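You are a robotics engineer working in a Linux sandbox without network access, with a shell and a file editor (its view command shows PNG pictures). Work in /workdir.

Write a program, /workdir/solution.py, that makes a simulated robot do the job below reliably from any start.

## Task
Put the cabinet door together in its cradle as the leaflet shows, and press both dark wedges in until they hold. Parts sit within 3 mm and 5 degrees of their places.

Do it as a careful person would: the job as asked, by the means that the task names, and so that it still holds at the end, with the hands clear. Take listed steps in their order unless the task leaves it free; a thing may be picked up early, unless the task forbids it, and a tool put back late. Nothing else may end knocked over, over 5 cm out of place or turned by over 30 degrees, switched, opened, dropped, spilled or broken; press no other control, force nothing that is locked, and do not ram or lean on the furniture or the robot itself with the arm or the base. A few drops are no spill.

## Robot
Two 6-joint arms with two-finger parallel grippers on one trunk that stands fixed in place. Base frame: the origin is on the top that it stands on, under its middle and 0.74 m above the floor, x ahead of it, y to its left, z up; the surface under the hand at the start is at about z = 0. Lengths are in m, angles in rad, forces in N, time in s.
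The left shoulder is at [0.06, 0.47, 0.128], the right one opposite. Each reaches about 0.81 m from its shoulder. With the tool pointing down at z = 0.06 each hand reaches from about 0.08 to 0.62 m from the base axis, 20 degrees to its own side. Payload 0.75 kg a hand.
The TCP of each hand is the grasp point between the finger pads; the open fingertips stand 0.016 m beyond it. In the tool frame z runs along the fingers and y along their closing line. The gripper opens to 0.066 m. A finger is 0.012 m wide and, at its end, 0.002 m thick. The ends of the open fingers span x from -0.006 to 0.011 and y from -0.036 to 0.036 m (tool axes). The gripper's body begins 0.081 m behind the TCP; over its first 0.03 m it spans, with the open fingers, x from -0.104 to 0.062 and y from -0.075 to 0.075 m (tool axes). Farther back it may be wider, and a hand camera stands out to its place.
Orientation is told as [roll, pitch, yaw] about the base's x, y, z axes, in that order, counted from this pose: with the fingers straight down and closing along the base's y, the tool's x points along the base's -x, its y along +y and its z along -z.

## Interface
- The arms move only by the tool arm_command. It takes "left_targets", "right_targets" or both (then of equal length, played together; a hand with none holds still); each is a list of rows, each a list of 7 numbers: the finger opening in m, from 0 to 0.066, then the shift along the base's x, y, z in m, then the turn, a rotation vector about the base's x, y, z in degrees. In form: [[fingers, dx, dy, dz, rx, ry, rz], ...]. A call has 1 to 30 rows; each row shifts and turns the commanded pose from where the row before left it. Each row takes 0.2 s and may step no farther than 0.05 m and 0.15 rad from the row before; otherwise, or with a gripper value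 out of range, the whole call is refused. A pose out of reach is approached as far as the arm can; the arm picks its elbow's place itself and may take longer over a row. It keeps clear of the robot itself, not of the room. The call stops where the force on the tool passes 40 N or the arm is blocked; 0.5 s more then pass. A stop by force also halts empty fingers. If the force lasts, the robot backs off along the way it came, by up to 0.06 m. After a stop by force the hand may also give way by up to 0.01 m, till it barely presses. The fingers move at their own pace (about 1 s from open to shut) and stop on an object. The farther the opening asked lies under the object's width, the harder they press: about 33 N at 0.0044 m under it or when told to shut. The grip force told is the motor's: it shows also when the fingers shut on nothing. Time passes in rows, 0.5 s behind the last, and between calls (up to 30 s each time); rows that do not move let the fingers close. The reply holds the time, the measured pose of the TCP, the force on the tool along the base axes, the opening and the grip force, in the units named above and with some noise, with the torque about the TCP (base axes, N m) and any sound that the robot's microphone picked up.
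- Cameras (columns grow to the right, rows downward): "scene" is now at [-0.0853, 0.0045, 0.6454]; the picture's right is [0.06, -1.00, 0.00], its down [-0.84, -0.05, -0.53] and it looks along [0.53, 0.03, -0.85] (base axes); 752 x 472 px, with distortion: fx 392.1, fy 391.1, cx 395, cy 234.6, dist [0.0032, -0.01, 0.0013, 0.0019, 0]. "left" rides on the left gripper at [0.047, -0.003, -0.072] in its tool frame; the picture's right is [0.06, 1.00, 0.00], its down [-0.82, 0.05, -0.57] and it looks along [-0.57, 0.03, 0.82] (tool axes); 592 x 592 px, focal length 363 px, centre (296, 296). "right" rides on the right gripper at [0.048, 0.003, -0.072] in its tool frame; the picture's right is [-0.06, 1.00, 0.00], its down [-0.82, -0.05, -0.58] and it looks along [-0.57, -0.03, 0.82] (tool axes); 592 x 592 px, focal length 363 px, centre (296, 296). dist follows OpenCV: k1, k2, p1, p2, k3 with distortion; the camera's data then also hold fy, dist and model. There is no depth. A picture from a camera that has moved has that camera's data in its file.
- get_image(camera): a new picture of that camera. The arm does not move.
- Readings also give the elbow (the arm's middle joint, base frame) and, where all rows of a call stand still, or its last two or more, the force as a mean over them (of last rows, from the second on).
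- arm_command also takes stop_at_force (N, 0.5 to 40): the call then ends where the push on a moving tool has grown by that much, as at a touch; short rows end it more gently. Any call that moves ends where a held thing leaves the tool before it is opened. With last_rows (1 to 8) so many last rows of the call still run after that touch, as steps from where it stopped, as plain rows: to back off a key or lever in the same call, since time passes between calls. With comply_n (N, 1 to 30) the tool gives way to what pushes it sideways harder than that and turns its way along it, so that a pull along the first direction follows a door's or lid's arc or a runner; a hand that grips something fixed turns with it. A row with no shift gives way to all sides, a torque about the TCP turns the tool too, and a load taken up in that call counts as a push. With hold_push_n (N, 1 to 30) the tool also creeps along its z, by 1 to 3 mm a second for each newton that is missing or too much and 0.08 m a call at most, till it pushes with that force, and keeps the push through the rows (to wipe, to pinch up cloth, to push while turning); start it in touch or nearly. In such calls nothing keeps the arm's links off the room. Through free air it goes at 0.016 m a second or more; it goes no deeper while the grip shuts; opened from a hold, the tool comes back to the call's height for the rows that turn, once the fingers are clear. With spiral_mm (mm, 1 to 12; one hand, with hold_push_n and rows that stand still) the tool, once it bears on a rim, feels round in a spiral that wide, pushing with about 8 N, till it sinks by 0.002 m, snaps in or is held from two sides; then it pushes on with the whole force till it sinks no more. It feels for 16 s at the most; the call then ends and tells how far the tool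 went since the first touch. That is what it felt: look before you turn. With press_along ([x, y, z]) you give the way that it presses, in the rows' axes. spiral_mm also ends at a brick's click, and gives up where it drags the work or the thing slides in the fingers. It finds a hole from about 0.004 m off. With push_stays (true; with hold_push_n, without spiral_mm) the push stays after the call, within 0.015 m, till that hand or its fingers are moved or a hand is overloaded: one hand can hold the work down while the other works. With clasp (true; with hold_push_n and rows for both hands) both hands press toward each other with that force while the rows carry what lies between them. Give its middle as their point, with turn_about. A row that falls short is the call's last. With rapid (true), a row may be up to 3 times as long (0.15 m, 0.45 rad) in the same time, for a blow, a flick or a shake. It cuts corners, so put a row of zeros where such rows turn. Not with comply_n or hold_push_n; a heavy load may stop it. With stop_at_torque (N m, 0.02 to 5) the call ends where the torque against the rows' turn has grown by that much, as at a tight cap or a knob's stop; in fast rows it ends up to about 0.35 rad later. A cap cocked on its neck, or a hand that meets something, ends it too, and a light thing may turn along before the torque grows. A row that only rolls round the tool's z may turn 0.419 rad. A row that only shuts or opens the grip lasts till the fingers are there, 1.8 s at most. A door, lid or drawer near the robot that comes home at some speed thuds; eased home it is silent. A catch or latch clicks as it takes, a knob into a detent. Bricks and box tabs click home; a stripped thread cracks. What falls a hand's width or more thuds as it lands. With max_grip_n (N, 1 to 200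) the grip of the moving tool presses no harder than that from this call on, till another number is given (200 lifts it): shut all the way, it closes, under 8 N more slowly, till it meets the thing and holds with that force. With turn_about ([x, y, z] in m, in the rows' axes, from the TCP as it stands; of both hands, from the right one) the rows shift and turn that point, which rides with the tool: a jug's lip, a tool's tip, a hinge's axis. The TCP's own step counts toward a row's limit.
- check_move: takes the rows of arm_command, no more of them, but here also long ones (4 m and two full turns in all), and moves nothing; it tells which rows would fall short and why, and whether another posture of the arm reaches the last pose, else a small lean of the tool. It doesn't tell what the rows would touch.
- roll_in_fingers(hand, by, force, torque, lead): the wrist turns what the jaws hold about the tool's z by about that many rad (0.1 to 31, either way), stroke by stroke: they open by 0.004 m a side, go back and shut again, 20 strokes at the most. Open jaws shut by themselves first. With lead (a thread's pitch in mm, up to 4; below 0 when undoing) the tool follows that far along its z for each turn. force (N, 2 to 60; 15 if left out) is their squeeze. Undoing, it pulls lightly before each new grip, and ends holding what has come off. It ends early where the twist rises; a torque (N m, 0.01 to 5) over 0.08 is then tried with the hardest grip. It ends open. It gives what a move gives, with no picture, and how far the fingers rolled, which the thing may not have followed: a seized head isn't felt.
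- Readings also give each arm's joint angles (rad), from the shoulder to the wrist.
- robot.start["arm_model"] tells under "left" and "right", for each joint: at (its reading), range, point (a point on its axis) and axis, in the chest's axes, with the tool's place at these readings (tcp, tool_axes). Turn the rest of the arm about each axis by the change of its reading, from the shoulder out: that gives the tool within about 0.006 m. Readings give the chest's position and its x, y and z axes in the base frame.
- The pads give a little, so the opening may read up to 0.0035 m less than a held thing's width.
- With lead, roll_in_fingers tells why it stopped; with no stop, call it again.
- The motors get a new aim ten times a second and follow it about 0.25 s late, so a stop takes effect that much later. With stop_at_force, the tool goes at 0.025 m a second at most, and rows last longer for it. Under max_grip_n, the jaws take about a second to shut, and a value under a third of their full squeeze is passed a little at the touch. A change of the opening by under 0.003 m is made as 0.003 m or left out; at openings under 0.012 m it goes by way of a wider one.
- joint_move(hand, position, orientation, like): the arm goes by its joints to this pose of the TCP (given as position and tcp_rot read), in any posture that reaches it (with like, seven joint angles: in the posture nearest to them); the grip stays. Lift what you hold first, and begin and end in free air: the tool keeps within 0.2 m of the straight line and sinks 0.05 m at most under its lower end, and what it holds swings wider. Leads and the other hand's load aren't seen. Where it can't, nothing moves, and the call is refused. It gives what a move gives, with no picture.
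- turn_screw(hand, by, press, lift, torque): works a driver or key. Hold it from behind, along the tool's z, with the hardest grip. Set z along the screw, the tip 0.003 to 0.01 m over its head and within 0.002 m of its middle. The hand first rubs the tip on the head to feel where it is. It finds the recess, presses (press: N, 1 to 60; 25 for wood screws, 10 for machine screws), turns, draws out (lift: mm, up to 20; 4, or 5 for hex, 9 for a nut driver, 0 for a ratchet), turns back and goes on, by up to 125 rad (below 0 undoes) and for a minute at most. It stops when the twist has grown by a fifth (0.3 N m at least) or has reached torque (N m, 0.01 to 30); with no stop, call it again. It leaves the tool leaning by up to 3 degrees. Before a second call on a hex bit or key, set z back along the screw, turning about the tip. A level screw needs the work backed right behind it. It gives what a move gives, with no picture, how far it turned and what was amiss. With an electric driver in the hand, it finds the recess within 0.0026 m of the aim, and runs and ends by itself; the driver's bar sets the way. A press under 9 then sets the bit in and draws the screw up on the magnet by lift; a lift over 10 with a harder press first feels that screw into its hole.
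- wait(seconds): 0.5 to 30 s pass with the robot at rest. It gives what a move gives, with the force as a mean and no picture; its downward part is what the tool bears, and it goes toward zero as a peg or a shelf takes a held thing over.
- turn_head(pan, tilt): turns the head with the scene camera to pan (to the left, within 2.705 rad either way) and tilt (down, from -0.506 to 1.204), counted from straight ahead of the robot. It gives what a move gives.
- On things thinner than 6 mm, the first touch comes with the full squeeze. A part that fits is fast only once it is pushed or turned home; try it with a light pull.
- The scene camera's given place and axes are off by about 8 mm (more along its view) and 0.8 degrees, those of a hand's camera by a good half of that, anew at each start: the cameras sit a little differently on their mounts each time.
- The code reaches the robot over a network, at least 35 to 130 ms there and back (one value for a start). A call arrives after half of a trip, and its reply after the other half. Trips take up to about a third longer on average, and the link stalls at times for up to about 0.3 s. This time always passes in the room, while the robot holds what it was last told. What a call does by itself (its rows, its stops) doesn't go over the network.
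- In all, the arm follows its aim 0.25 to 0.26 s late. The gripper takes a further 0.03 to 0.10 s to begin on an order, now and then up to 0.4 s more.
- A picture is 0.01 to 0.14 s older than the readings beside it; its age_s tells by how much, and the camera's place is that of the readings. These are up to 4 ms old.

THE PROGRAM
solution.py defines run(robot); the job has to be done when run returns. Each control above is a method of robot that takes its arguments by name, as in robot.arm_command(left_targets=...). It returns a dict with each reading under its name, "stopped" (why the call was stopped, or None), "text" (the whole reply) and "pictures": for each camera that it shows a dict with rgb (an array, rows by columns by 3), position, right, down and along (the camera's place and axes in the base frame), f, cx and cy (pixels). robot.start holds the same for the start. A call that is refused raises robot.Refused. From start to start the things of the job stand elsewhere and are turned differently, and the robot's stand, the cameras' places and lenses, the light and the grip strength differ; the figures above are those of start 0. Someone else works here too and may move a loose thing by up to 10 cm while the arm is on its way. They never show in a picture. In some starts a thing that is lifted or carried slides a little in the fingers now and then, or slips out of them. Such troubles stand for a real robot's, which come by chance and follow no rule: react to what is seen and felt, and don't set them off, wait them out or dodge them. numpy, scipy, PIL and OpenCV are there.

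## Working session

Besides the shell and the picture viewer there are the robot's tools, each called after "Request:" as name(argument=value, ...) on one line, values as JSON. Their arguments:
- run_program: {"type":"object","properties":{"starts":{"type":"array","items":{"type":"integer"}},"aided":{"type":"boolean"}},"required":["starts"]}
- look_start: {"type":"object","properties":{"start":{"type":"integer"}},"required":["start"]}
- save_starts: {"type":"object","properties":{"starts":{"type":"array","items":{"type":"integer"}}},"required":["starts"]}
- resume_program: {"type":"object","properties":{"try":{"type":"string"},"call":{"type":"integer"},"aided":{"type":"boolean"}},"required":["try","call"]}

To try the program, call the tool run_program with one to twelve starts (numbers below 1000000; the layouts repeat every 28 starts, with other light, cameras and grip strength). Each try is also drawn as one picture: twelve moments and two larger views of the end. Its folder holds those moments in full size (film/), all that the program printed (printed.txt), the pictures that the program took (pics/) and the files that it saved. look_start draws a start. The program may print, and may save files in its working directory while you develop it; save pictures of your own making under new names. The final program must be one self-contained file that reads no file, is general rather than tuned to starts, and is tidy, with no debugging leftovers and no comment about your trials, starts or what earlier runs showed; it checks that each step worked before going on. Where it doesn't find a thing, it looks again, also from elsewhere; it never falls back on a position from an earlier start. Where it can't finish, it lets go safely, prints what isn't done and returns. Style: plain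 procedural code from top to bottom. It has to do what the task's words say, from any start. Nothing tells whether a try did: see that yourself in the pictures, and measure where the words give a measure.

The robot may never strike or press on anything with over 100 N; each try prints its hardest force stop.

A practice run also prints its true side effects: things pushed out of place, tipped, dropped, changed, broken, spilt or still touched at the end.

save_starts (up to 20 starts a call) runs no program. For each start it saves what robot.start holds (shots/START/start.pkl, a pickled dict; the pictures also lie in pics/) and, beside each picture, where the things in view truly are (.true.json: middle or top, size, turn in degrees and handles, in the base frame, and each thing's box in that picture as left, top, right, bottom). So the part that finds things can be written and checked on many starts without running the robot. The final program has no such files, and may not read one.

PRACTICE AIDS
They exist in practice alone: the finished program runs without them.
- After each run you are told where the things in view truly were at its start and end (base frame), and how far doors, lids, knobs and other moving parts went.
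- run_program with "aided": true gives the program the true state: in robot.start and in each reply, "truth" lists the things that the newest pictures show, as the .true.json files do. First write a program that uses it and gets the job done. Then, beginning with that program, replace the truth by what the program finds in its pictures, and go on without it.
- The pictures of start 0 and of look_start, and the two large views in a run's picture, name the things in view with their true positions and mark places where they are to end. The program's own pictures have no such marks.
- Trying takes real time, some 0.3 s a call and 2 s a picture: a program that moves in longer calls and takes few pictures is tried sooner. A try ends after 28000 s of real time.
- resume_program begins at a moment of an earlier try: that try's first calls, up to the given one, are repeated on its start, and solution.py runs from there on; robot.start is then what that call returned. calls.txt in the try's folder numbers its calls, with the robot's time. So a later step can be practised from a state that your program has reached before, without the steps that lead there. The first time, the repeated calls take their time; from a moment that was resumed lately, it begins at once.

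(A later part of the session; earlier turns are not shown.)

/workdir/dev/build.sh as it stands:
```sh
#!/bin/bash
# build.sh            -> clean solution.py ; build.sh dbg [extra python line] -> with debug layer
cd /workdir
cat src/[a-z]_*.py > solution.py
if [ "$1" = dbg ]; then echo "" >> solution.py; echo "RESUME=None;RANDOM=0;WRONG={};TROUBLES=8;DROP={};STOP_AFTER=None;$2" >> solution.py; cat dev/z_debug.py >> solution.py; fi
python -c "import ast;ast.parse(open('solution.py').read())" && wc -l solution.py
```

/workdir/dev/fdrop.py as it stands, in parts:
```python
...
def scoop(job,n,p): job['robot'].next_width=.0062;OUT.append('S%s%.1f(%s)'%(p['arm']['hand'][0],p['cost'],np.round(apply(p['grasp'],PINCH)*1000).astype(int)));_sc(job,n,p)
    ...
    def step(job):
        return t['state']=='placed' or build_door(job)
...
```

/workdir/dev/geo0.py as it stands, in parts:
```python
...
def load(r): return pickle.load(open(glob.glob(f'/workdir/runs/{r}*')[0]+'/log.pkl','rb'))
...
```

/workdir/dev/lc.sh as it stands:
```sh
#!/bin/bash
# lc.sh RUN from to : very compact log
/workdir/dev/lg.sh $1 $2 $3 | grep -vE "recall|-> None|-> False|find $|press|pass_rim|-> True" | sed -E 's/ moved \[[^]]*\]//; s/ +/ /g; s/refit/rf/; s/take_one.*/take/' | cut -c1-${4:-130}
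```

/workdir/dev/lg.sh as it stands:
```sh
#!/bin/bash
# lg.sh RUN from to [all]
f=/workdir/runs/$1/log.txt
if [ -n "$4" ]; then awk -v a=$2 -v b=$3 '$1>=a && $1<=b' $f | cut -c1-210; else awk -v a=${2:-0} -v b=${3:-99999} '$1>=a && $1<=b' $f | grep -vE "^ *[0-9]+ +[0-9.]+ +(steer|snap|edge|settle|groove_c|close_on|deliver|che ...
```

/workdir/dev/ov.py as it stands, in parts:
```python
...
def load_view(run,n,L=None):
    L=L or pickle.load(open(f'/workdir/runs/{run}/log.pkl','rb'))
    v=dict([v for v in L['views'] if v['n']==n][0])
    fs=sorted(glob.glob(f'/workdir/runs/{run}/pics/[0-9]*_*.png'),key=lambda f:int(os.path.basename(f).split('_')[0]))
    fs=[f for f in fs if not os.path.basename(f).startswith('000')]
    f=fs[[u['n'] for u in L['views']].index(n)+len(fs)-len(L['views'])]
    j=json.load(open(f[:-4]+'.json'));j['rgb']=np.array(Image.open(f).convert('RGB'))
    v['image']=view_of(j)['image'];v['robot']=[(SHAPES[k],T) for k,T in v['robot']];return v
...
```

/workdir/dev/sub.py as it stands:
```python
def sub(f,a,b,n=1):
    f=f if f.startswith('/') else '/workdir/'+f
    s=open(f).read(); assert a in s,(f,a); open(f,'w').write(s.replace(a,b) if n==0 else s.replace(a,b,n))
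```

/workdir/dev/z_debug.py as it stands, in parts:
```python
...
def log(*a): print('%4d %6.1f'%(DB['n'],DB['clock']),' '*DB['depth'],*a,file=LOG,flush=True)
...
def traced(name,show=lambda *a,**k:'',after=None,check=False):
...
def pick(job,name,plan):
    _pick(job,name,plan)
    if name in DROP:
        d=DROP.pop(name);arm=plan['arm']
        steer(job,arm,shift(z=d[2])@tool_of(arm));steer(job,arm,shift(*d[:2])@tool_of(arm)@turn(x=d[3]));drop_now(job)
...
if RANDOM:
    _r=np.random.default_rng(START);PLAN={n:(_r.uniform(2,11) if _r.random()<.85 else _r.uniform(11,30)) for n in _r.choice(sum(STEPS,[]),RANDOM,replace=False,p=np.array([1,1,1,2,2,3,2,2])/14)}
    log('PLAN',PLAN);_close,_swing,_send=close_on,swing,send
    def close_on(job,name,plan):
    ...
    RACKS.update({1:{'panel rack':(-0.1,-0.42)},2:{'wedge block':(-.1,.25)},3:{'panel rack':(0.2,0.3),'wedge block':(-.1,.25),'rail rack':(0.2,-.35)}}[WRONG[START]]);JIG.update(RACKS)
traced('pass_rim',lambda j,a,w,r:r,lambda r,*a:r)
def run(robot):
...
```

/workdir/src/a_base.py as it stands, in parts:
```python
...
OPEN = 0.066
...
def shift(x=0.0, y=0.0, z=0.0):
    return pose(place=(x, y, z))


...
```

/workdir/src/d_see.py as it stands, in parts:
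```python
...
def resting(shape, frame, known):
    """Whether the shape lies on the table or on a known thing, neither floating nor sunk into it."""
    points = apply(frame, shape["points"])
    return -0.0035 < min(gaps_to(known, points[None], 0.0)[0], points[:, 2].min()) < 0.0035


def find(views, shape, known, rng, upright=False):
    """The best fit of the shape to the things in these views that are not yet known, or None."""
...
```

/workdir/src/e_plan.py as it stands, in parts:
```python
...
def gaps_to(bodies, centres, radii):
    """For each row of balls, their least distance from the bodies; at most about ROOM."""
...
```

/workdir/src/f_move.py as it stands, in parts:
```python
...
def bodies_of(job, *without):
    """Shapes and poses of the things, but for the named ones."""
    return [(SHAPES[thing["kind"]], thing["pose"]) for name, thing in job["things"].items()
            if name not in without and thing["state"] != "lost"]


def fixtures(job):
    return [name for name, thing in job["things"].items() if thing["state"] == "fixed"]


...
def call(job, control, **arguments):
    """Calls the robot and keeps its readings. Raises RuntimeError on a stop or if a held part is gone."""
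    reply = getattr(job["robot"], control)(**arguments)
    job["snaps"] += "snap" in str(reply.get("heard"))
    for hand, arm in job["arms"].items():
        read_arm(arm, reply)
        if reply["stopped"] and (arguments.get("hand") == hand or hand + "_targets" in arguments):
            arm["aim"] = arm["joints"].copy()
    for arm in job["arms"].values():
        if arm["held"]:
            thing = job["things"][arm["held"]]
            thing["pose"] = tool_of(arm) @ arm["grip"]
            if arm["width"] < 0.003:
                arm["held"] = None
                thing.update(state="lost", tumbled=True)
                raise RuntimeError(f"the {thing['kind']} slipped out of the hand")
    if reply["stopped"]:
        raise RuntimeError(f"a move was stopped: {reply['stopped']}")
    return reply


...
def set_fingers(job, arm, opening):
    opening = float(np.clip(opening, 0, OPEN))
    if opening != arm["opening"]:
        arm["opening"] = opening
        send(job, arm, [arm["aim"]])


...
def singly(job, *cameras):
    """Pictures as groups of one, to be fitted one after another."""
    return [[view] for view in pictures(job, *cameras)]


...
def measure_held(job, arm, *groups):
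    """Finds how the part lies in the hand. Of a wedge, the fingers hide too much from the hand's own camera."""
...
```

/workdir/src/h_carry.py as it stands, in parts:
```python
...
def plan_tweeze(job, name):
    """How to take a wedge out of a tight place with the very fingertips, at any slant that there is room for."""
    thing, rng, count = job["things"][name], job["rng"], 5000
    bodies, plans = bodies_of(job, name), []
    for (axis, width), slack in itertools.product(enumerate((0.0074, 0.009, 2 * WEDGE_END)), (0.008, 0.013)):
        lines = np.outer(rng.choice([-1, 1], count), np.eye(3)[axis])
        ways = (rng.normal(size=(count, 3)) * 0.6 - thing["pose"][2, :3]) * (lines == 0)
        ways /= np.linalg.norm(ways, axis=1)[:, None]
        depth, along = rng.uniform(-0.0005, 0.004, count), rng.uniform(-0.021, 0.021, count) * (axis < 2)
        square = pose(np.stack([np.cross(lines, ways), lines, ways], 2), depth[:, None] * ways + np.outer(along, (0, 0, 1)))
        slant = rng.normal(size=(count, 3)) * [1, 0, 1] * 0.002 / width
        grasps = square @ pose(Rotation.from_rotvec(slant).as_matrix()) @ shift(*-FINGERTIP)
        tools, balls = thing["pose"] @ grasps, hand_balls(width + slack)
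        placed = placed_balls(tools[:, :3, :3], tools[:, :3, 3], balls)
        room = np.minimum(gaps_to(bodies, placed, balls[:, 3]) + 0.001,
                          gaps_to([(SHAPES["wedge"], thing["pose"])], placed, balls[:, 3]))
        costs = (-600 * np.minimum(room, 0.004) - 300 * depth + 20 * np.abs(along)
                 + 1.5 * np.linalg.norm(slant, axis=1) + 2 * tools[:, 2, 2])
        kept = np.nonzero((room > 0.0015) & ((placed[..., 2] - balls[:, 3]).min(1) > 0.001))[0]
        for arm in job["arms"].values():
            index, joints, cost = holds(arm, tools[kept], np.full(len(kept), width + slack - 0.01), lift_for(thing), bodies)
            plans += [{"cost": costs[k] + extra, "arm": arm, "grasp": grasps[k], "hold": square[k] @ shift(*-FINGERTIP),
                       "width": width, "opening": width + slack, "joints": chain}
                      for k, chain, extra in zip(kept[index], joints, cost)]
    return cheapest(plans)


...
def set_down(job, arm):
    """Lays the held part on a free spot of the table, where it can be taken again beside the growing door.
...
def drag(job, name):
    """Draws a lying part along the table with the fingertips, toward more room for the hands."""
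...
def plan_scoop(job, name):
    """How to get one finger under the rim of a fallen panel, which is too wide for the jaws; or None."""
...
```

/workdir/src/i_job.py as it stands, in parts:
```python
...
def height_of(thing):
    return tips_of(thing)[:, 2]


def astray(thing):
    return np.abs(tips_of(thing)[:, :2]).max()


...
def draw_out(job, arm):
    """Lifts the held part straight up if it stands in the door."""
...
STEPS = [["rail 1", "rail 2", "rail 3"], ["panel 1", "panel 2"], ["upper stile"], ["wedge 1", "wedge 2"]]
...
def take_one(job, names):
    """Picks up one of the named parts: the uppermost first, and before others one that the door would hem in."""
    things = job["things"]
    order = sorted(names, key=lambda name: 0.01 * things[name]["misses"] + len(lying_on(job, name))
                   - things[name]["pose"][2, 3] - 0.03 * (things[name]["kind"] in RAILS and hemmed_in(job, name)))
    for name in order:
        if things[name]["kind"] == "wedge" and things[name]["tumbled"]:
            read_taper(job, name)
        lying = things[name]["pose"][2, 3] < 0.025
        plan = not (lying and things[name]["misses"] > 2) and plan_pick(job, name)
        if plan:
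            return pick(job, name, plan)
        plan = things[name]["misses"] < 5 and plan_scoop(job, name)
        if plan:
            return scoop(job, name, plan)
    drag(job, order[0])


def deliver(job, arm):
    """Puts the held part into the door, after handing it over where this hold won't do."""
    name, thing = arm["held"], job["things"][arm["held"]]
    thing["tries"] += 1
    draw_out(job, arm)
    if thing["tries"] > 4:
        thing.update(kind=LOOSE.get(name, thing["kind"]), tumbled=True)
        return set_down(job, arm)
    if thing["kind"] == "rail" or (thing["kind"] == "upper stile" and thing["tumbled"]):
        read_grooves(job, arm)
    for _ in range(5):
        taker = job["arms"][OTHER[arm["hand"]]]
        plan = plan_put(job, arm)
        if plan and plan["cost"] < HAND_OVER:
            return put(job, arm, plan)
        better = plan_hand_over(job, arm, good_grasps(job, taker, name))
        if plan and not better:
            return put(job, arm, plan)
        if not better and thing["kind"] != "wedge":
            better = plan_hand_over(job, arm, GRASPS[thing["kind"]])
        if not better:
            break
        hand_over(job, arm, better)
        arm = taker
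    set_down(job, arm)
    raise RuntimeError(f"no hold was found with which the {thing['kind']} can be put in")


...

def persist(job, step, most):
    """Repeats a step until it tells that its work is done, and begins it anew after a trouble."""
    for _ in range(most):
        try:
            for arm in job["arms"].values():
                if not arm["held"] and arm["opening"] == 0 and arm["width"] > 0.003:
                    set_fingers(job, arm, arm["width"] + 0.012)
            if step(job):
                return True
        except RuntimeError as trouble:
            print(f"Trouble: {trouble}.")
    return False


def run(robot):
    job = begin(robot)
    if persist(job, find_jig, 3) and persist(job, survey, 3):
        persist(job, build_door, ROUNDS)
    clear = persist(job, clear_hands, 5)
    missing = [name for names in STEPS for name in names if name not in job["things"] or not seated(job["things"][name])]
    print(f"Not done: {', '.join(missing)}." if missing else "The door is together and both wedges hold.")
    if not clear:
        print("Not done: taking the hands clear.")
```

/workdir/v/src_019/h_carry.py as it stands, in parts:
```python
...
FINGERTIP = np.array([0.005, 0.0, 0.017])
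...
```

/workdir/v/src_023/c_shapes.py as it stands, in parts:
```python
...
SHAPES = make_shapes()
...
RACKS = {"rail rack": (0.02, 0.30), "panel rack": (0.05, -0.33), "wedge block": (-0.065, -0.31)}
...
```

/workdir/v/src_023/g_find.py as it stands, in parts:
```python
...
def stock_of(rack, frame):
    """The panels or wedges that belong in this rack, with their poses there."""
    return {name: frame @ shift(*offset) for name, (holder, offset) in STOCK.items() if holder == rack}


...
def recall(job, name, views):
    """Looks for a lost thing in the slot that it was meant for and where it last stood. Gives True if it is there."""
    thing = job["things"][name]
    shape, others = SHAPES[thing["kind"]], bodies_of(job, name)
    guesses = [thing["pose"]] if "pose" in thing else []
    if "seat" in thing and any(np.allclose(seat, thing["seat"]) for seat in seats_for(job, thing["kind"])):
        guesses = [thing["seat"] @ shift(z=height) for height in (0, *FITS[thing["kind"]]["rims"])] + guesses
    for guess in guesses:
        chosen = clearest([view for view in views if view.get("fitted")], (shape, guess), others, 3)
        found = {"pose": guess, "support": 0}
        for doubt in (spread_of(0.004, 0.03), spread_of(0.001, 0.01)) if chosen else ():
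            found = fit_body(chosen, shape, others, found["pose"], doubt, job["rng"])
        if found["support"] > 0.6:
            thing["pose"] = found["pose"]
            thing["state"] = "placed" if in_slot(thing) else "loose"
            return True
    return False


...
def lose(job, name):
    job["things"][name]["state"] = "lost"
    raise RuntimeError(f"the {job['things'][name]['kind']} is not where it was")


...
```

```bash
cd /workdir && export OMP_NUM_THREADS=1 OPENBLAS_NUM_THREADS=1; python - <<'EOF'
exec(open('dev/sub.py').read())
sub('src/f_move.py','''            arm["aim"] = arm["joints"].copy()
''','''            arm.update(aim=arm["joints"].copy(), knocked=True)
''')
sub('src/i_job.py','''        plan = things[name]["misses"] < 5 and plan_scoop(job, name)
        if plan:
            return scoop(job, name, plan)
    drag(job, order[0])
''','''        plan = things[name]["kind"] == "wedge" and plan_tweeze(job, name)
        if plan:
            pick(job, name, plan)
            return set_down(job, plan["arm"])
        plan = things[name]["misses"] < 5 and plan_scoop(job, name)
        if plan:
            return scoop(job, name, plan)
    drag(job, min(order, key=lambda name: things[name]["moves"] // 2))
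''')
sub('src/i_job.py','''    thing["tries"] += 1
    draw_out(job, arm)
''','''    thing["tries"] += 1
    if thing["tries"] > 7:
        arm["held"] = None
        set_fingers(job, arm, OPEN)
        lose(job, name)
    draw_out(job, arm)
''')
s=open('src/i_job.py').read()
i=s.index('def persist(');j=s.index('def run(')
s=s[:i]+'''def recover(job):
    """Opens fingers that have shut on something by chance, and measures a held part anew after a knock."""
    for arm in job["arms"].values():
        if not arm["held"] and arm["opening"] == 0 and arm["width"] > 0.003:
            set_fingers(job, arm, arm["width"] + 0.012)
        if arm.pop("knocked", False) and arm["held"]:
            measure_held(job, arm, *singly(job, "scene", arm["hand"]))


def persist(job, step, most):
    """Repeats a step until it tells that its work is done. Gives up if one trouble comes again and again."""
    troubles = []
    for _ in range(most):
        try:
            recover(job)
            if step(job):
                return True
            troubles = []
        except RuntimeError as trouble:
            print(f"Trouble: {trouble}.")
            troubles.append(str(trouble))
            if troubles[-7:].count(troubles[-1]) == 7:
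                break
    return False


'''+s[j:]
open('src/i_job.py','w').write(s)
sub('dev/z_debug.py',"traced('pass_rim'","traced('plan_tweeze',lambda j,n:n,lambda r,*a:r and 'w%.0f o%.0f cost %.1f'%(r['width']*1000,r['opening']*1000,r['cost']))\ntraced('pass_rim'")
EOF
python dev/fdrop.py wedge 8 3 2>&1 | cut -c1-220; ls runs/023_start119/ck_07[0-4]*; ls runs/023_start118/ck_07* runs/023_start117/ck_08[0-9]* runs/023_start124/ck_06[4-9]*
```

```text
20 [ 0.225 -0.336  0.004] o[1.  0.1] o[0.4 0.9] R(1.9) [wed -0.17 0.2] v6  | cpu 4
6 [ 0.186 -0.404  0.004] o[1.  0.1] o[0.6 0.8] R(3.7) <12 L> [wed -0.17 0.0] v4  | cpu 6
14 [ 0.233 -0.442  0.004] o[1.  0.1] o[0.4 0.9] R(2.8) [wed -0.17 0.3] v6  | cpu 3
20 [ 0.233 -0.332  0.007] o[0.7 0.7] o[0.1 1. ] R(2.2) [wed -0.17 0.1] v4  | cpu 4
1 [ 0.193 -0.32   0.007] o[0.7 0.7] o[0.1 1. ] R(2.5) [wed -0.17 0.6] v10  | cpu 3
22 [ 0.192 -0.358  0.004] o[1.  0.1] o[0.6 0.8] R(2.9) [wed -0.17 0.5] v6  | cpu 3
1 [ 0.319 -0.431  0.007] o[0.9 0.3] o[0.1 1. ] R(1.2) [wed -0.17 0.1] v4  | cpu 3
6 [ 0.164 -0.371  0.007] o[0.6 0.7] o[0. 1.] R(2.8) <14 L> [wed -0.17 0.0] v4  | cpu 4
runs/023_start119/ck_0737.pkl
runs/023_start119/ck_0741.pkl
runs/023_start119/ck_0743.pkl
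runs/023_start119/ck_0745.pkl
runs/023_start119/ck_0747.pkl
runs/023_start119/ck_0749.pkl
runs/023_start117/ck_0815.pkl
runs/023_start117/ck_0817.pkl
runs/023_start117/ck_0860.pkl
runs/023_start118/ck_0716.pkl
runs/023_start118/ck_0719.pkl
runs/023_start118/ck_0768.pkl
runs/023_start124/ck_0644.pkl
runs/023_start124/ck_0648.pkl
runs/023_start124/ck_0697.pkl
```

```bash
cd /workdir && ls runs/023_start119/ck_069*; dev/build.sh dbg "TROUBLES=8;RESUME='/workdir/runs/023_start119/ck_0695.pkl'"
```

```text
runs/023_start119/ck_0692.pkl
runs/023_start119/ck_0695.pkl
2640 solution.py
```

Request:
resume_program(try="023_start119", call=695)

```text
start 119: the program ran to its end; ended at 1286 s after 318 calls; force stops 0; side effects: none; picture: runs/024_start119/film.png
truly, at the start (base frame, m): upper stile middle [0.088, 0.009, 0.023], turned -85.0 degrees; end rail middle [0.444, 0.182, 0.01], turned -65.0 degrees; middle rail middle [0.253, 0.361, 0.01], turned -83.0 degrees; end rail middle [0.336, 0.23, 0.01], turned 89.0 degrees; raised panel middle [0.234, -0.35, 0.074], turned -90.0 degrees; raised panel middle [0.298, -0.35, 0.074], turned -90.0 degrees; dark wedge middle [0.15, -0.308, 0.028], turned -90.0 degrees; dark wedge middle [0.15, -0.352, 0.028], turned -90.0 degrees; lower stile middle [0.215, -0.02, 0.035], turned -90.0 degrees; door leaflet middle [0.527, -0.146, 0.133], turned -73.0 degrees
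truly, at the end (base frame, m): upper stile middle [0.215, -0.019, 0.2], turned -90.0 degrees; end rail middle [0.215, -0.17, 0.117], turned 90.0 degrees; middle rail middle [0.215, -0.02, 0.117], turned 90.0 degrees; end rail middle [0.215, 0.131, 0.117], turned -90.0 degrees; raised panel middle [0.215, -0.095, 0.116], turned 90.0 degrees; raised panel middle [0.215, 0.056, 0.116], turned -90.0 degrees; dark wedge middle [0.19, -0.293, 0.004], turned -7.0 degrees; dark wedge middle [0.15, -0.353, 0.028], turned -90.0 degrees; lower stile middle [0.215, -0.019, 0.035], turned -90.0 degrees; door leaflet middle [0.527, -0.146, 0.133], turned -73.0 degrees
Trouble: the fingers did not get hold of the wedge.
Trouble: the wedge is not where it was.
Trouble: the wedge can't be found.
Trouble: the fingers did not get hold of the wedge.
Trouble: the fingers did not get hold of the wedge.
Trouble: the fingers did not get hold of the wedge.
Trouble: the fingers did not get hold of the wedge.
Trouble: a move was stopped: stopped in row 2 (right hand): the held thing left the tool; the commanded pose is now the measured one.
stop: the fingers did not get hold of the wedge
calls 1010 clock 1286 real 2203 cpu 129
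```

```bash
cd /workdir; dev/lc.sh 024_start119 695 1010 125 | grep -v "find wedge" | head -60; dev/lg.sh 024_start119 735 760 a | grep -E "steer|edge|close_on|width" | head -12 | cut -c1-140
```

```text
712 -> score 1.05 s0.43 w0.40 n41 [ 679.6 -498.04 7.12]
718 -> score 0.94 s0.64 w0.28 n77 [ 176.66 -283.25 6.22]
720 take
737 rf wedge 2 1 730:s0.86 w0.63 n55 seat [29.9 103.4 -212.3|-74.9 -65.3 -77.7]
737 plan_tweeze wedge 2
737 -> w9 o22 cost -2.8
737 pick wedge 2 right cly ap[-1. -0.2 0.1] pin[ 9 2 -21] cost -2.8
746 rf wedge 2 1 745:s0.00 w0.00 n0 746:s0.93 w0.59 n39 seat [29.8 103.8 -212.1|-75.2 -65.1 -77.8]
758 TROUBLE the fingers did not get hold of the wedge
764 take
785 rf wedge 1 -1 769:s0.25 w0.18 n86 seat [26.2 135.2 -211.2|62.0 -99.5 -105.9]
785 TROUBLE the wedge is not where it was
800 -> score 0.90 s0.06 w0.15 n15 [628.34 241.69 67.97]
804 -> score 0.84 s0.43 w0.59 n44 [ 142.86 -341.03 27.13]
808 -> score 0.89 s0.43 w0.63 n65 [ 142.43 -340.61 27.27]
814 -> score 0.83 s0.45 w0.62 n66 [ 144.15 -342.38 27.14]
820 -> score 0.88 s0.45 w0.65 n83 [ 143.25 -341.53 27.24]
824 -> score 0.87 s0.46 w0.67 n86 [ 143.16 -341.47 27.33]
830 -> score 0.85 s0.46 w0.67 n86 [ 143.09 -341.46 27.34]
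834 -> score 0.88 s0.44 w0.66 n86 [ 143.14 -341.44 27.34]
840 -> score 0.88 s0.46 w0.65 n76 [ 143.1 -341.26 27.41]
846 -> score 0.88 s0.46 w0.68 n89 [ 143.11 -341.34 27.48]
852 -> score 0.89 s0.46 w0.65 n76 [ 143.09 -341.26 27.41]
858 -> score 0.89 s0.48 w0.68 n98 [ 143.12 -341.42 27.37]
858 -> score 0.89 s0.48 w0.68 n98 [ 143.12 -341.42 27.38]
862 -> score 0.90 s0.47 w0.65 n97 [ 143.17 -341.38 27.48]
866 TROUBLE the wedge can't be found
884 -> score 0.86 s0.45 w0.71 n52 [ 142.42 -340.05 27.35]
888 -> loose
890 take
890 plan_tweeze wedge 1
890 -> w9 o22 cost -3.9
890 pick wedge 1 right cly ap[ 0.1 0. -1. ] pin[-3 0 28] cost -3.9
896 rf wedge 1 1 895:s0.00 w0.00 n0 896:s0.78 w0.60 n15 seat [0.4 -1.0 -11.1|0.3 0.0 -0.0]
908 TROUBLE the fingers did not get hold of the wedge
912 take
912 plan_tweeze wedge 1
912 -> w7 o20 cost -3.4
912 pick wedge 1 right clx ap[-0. 0. -1.] pin[ 0 -2 29] cost -3.4
918 rf wedge 1 1 917:s0.00 w0.00 n0 918:s0.70 w0.68 n24 seat [0.1 1.1 -11.8|0.1 -0.0 -0.0]
930 TROUBLE the fingers did not get hold of the wedge
934 take
934 plan_tweeze wedge 1
934 -> w7 o20 cost -3.3
934 pick wedge 1 right clx ap[-0. 0. -1.] pin[ 0 2 30] cost -3.3
939 rf wedge 1 1 938:s0.00 w0.00 n0 939:s0.86 w0.77 n18 seat [-0.4 -2.2 -13.3|0.3 -0.1 0.0]
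951 TROUBLE the fingers did not get hold of the wedge
955 take
955 plan_tweeze wedge 1
955 -> w9 o22 cost -2.2
955 pick wedge 1 right cly ap[ 0.1 0. -1. ] pin[ 1 0 29] cost -2.2
961 rf wedge 1 1 960:s0.00 w0.00 n0 961:s0.84 w0.58 n16 seat [-1.9 -0.9 -14.1|0.2 -0.2 0.1]
972 TROUBLE the fingers did not get hold of the wedge
976 take
976 plan_tweeze wedge 1
976 -> w7 o20 cost -2.1
976 pick wedge 1 right clx ap[ 0.2 -0.2 -1. ] pin[-1 3 27] cost -2.1
982 rf wedge 1 1 981:s0.00 w0.00 n0 982:s0.78 w0.62 n15 seat [-1.4 -1.1 -14.4|0.2 -0.1 0.1]
989 STOPPED arm_command stopped in row 2 (right hand): the held thing left the tool; the commanded pose is now the measured o
989 TROUBLE a move was stopped: stopped in row 2 (right hand): the held thing left the tool; the commanded pose is now the me
 737  852.5   refit wedge 2 1 730:s0.86 w0.63 n55 moved [1.6 2.7 -3.1|5.1 -15.4 4.0] seat [29.9 103.4 -212.3|-74.9 -65.3 -77.7]
 737  852.5   plan_tweeze wedge 2
 737  852.5   pick wedge 2 right cly ap[-1.  -0.2  0.1] pin[  9   2 -21] cost -2.8
 746  876.2    refit wedge 2 1 745:s0.00 w0.00 n0 746:s0.93 w0.59 n39 moved [0.1 -0.4 0.2|0.0 -0.1 -0.3] seat [29.8 103.8 -212.1|-75.2 -65.1
 746  876.2    close_on 
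 747  877.7      steer r [5.1 -1.2 -14.0|0.2 -0.2 -0.1] miss [0.1 -1.4 0.3|-0.4 -0.1 0.2] F [0. 1. 0.]
 748  878.7      edge [[0.1, -1.4, 0.4]] -> [[0.5, -0.6, -1.0]] F [1. 0. 1.]
 749  879.6     steer r [1.4 -0.8 -8.7|0.2 0.3 0.0] miss [-0.5 -0.8 -0.1|0.2 -0.2 0.6] F [0. 1. 1.]
 750  880.5     steer r [2.3 -0.6 -9.6|-0.2 0.2 -0.6] miss [0.4 -1.5 -0.8|-0.3 0.1 0.0] F [0. 1. 2.]
 751  881.3     steer r [1.5 0.1 -8.9|0.3 -0.1 -0.0] miss [-0.8 -0.7 -0.7|-0.4 0.2 0.0] F [-0.  0.  1.]
 752  882.3      edge [[-0.9, -0.8, -0.7]] -> [[1.1, 0.2, 0.8]] F [ 0.  2. -1.]
 753  883.3      edge [[1.1, 0.2, 0.8]] -> [[-0.2, -0.5, -1.4]] F [-0. -0.  1.]
```

```bash
cd /workdir && ps aux --sort=-%cpu | head -4 | cut -c1-150; dev/lc.sh 023_start119 625 700 125 | grep -v "find wedge" | head -30; dev/lg.sh 024_start119 753 758 a | cut -c1-140; grep snap runs/024_start119/log.txt | awk '$1<790 {printf "%s:%s ",$1,$4}'
```

```text
USER       PID %CPU %MEM    VSZ   RSS TTY      STAT START   TIME COMMAND
root         1  0.7  0.3  67792 14512 ?        S<Ll 12:17   4:15 /process_api --firecracker-init --addr 0.0.0.0:2024 --max-ws-buffer-size 32768 --bloc
root      9108  0.3  0.0      0     0 ?        I    21:54   0:02 [kdamond.0]
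629 take
629 pick wedge 1 right clx ap[ 0. -0.4 -0.9] pin[ 0 0 14] cost 0.3
637 rf wedge 1 1 636:s0.00 w0.00 n0 637:s0.86 w0.69 n19 [ 143.2 -296.58 28.48]
647 -> width 0.0064
651 rf wedge 1 0 650:s0.00 w0.00 n0 [ 142.15 -297.83 70.31]
651 put wedge 1 right seat [ 208.34 -177.17 215.5 ] cost 0.0
652 TEST DROP
653 TROUBLE test drop
669 -> score 0.90 s0.68 w0.39 n74 [ 181.96 -312.28 4.27]
671 take
671 pick wedge 2 right clx ap[ 0. -0.6 -0.8] pin[ 0 0 14] cost 0.3
678 rf wedge 2 1 677:s0.00 w0.00 n0 678:s0.91 w0.74 n31 [ 142.75 -339.49 28.26]
688 -> width 0.0064
692 rf wedge 2 0 691:s0.00 w0.00 n0 [ 142.13 -341.46 71. ]
692 put wedge 2 right seat [ 208.34 -177.17 215.5 ] cost 0.0
694 TEST DROP
695 TROUBLE test drop
 753  883.3      edge [[1.1, 0.2, 0.8]] -> [[-0.2, -0.5, -1.4]] F [-0. -0.  1.]
 754  884.4      edge [[-0.2, -0.5, -1.4]] -> [[0.5, 1.4, 1.6]] F [ 1.  2. -1.]
 754  884.4      -> 2.2
 758  889.6     steer r [-8.3 5.5 43.9|0.0 0.0 0.0] miss [1.5 -0.5 -0.4|0.1 0.1 -0.1] F [ 0. -1. -2.]
 758  889.6  TROUBLE the fingers did not get hold of the wedge
700:scene 705:left 711:right 716:right 720:scene 730:right 737:right 745:scene 746:right 764:scene 769:right 772:right 777:right 781:right 785:right 788:scene 
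```

```bash
cd /workdir && export OMP_NUM_THREADS=1 OPENBLAS_NUM_THREADS=1; python - <<'EOF'
import pickle
L=pickle.load(open('/workdir/runs/024_start119/log.pkl','rb'))
print([(c[0],round(c[3]['right_width']*1000,1),c[3]['right_contact_force']) for c in L['calls'] if 753<=c[0]<=758])
EOF
python dev/ov.py 024_start119 "wedge 2" 730 746 769
```

```text
[(753, 22.2, [-0.1, -0.3, 1.0]), (754, 22.2, [1.4, 2.3, -0.9]), (755, 0.0, [0.8, 1.3, 0.7]), (756, 0.0, [0.3, 0.8, -0.4]), (757, 22.0, [0.4, 0.9, -0.6]), (758, 22.0, [0.0, -1.4, -2.4])]
```

View /workdir/v/a.png

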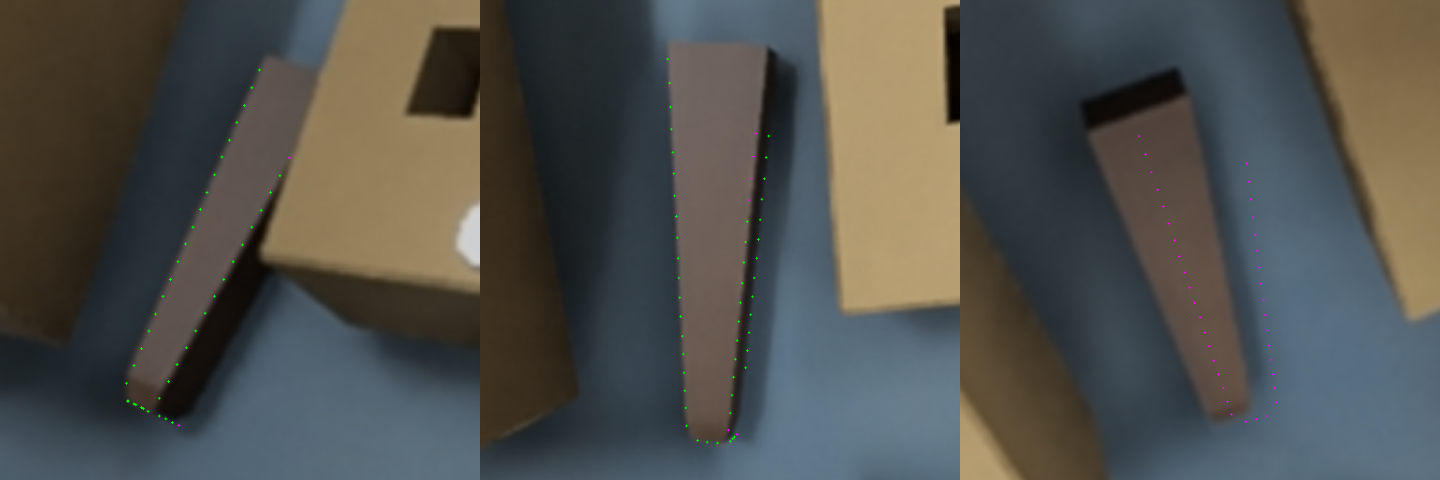

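```bash
cd /workdir && export OMP_NUM_THREADS=1 OPENBLAS_NUM_THREADS=1; python - <<'EOF'
exec(open('dev/sub.py').read())
sub('src/h_carry.py','rng.uniform(-0.021, 0.021, count)','rng.uniform(-0.016, 0.019, count)')
sub('src/h_carry.py','''            plans += [{"cost": costs[k] + extra, "arm": arm, "grasp": grasps[k], "hold": square[k] @ shift(*-FINGERTIP),
                       "width": width, "opening": width + slack, "joints": chain}
''','''            plans += [{"cost": costs[k] + extra, "arm": arm, "width": width, "opening": width + slack, "joints": chain,
                       "grasp": shift(*-0.0015 * thing["pose"][2, :3]) @ grasps[k], "hold": square[k] @ shift(*-FINGERTIP)}
''')
sub('src/d_see.py','''    return -0.0035 < min(gaps_to(known, points[None], 0.0)[0], points[:, 2].min()) < 0.0035
''','''    gaps = np.minimum(gaps_to(known, points[:, None], 0.0), points[:, 2])
    return gaps.min() < 0.0035 and (gaps < -0.002).mean() < 0.42
''')
sub('src/g_find.py','''    """Looks for a lost thing in the slot that it was meant for and where it last stood. Gives True if it is there."""''',
'''    """Looks for a lost thing in the slot that it was meant for, where it last stood and in its rack. Tells if found."""''')
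sub('src/g_find.py','''    for guess in guesses:
        chosen''','''    for rack in set(RACKS) & set(fixtures(job) + [key for key in RACKS if job["things"][key]["state"] == "loose"]):
        guesses += [place for part, place in stock_of(rack, job["things"][rack]["pose"]).items() if part == name]
    for guess in guesses:
        chosen''')
EOF
grep -n "stock_of" src/*.py | cut -c1-140; sed -n '/^def recall/,/^def search/p' src/g_find.py | head -30
```

```text
src/g_find.py:27:def stock_of(rack, frame):
src/g_find.py:36:        for name, place in stock_of(rack, things[rack]["pose"]).items():
src/g_find.py:87:            for name in (rack, *stock_of(rack, pose())):
src/g_find.py:140:        guesses += [place for part, place in stock_of(rack, job["things"][rack]["pose"]).items() if part == name]
src/g_find.py:171:            for part, place in stock_of(name, found["pose"]).items():
def recall(job, name, views):
    """Looks for a lost thing in the slot that it was meant for, where it last stood and in its rack. Tells if found."""
    thing = job["things"][name]
    shape, others = SHAPES[thing["kind"]], bodies_of(job, name)
    guesses = [thing["pose"]] if "pose" in thing else []
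    if "seat" in thing and any(np.allclose(seat, thing["seat"]) for seat in seats_for(job, thing["kind"])):
        guesses = [thing["seat"] @ shift(z=height) for height in (0, *FITS[thing["kind"]]["rims"])] + guesses
    for rack in set(RACKS) & set(fixtures(job) + [key for key in RACKS if job["things"][key]["state"] == "loose"]):
        guesses += [place for part, place in stock_of(rack, job["things"][rack]["pose"]).items() if part == name]
    for guess in guesses:
        chosen = clearest([view for view in views if view.get("fitted")], (shape, guess), others, 3)
        found = {"pose": guess, "support": 0}
        for doubt in (spread_of(0.004, 0.03), spread_of(0.001, 0.01)) if chosen else ():
            found = fit_body(chosen, shape, others, found["pose"], doubt, job["rng"])
        if found["support"] > 0.6:
            thing["pose"] = found["pose"]
            thing["state"] = "placed" if in_slot(thing) else "loose"
            return True
    return False


def search(job, views):
```

```bash
cd /workdir && export OMP_NUM_THREADS=1 OPENBLAS_NUM_THREADS=1; python - <<'EOF'
exec(open('dev/sub.py').read())
sub('src/g_find.py','''    """Looks for a lost thing in the slot that it was meant for, where it last stood and in its rack. Tells if found."""''',
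'''    """Looks for a lost thing in the slot that it was meant for and where it last stood. Gives True if it is there."""''')
sub('src/g_find.py','''    for rack in set(RACKS) & set(fixtures(job) + [key for key in RACKS if job["things"][key]["state"] == "loose"]):
        guesses += [place for part, place in stock_of(rack, job["things"][rack]["pose"]).items() if part == name]
''','')
sub('src/g_find.py','''        if found["support"] > 0.6:
            thing["pose"] = found["pose"]
''','''        there = {**thing, "pose": found["pose"]}
        sunk = "seat" in thing and astray(there) < 0.01 and height_of(there).mean() < -0.004
        if found["support"] > 0.6 and not sunk and (thing["kind"] != "wedge" or resting(shape, found["pose"], others)):
            thing["pose"] = found["pose"]
''')
sub('dev/z_debug.py',"    log('PLAN',PLAN)","    if RANDOM==9: PLAN={n:_r.uniform(2,11) for n in STEPS[3]}\n    log('PLAN',PLAN)")
sub('dev/z_debug.py',"sum(STEPS,[]),RANDOM,replace","sum(STEPS,[]),min(RANDOM,8),replace")
EOF
cat > dev/refind.py <<'EOF'
# offline: re-run find for wedge on logged views: RUN ck name n1 n2 ...
exec(open('/workdir/dev/ov.py').read().split("if __name__")[0])
run,ck,name=sys.argv[1:4];job=pickle.load(open(f'/workdir/runs/{run}/ck_{int(ck):04d}.pkl','rb'));L=pickle.load(open(f'/workdir/runs/{run}/log.pkl','rb'))
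vs=[load_view(run,int(n),L) for n in sys.argv[4:]];job['things'][name]['state']='lost'
for k in range(2,len(vs)+1):
  for rep in range(2):
    t=time.time();r=find(vs[:k],SHAPES['wedge'],bodies_of(job),job['rng'])
    print(k,r and 'score %.2f s%.2f w%.2f n%d %s ax%s'%(r['score'],r['support'],r['worth'],r['count'],(r['pose'][:3,3]*1000).round(),r['pose'][:3,2].round(1)),'%.1fs'%(time.time()-t))
EOF
python dev/refind.py 023_start124 648 "wedge 1" 651 656 661 666; grep snap runs/023_start119/log.txt | awk '$1>652 && $1<672 {printf "%s ",$1}'; python dev/refind.py 023_start119 653 "wedge 1" $(grep snap runs/023_start119/log.txt | awk '$1>652 && $1<671 {printf "%s ",$1}')
```

```text
2 None 0.5s
2 None 0.5s
3 score 0.85 s0.62 w0.35 n26 [ 409. -273.   26.] ax[-0. -0.  1.] 1.1s
3 score 0.85 s0.22 w0.28 n33 [ 402. -389.   36.] ax[-0.5  0.1  0.9] 1.1s
4 score 0.94 s0.76 w0.36 n26 [ 389. -272.    6.] ax[1.  0.1 0.1] 1.2s
4 score 0.91 s0.62 w0.50 n23 [ 411. -276.   24.] ax[ 0.  -0.1  1. ] 1.0s
658 663 668 671 2 score 0.99 s0.48 w0.30 n39 [ 185. -314.   12.] ax[-0.5  0.7  0.5] 0.3s
2 score 1.01 s0.00 w0.00 n0 [683. 259.  26.] ax[-0.3 -0.1  1. ] 0.3s
3 score 0.90 s0.79 w0.43 n58 [ 182. -312.    3.] ax[ 0.7 -0.7 -0. ] 0.6s
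3 score 0.97 s0.53 w0.34 n67 [ 181. -312.    2.] ax[-0.7  0.7  0.1] 0.5s
```

```bash
cd /workdir && dev/build.sh dbg "TROUBLES=14;RANDOM=9" && mkdir -p v/src_025 && cp src/*.py v/src_025/
```

```text
2644 solution.py
```

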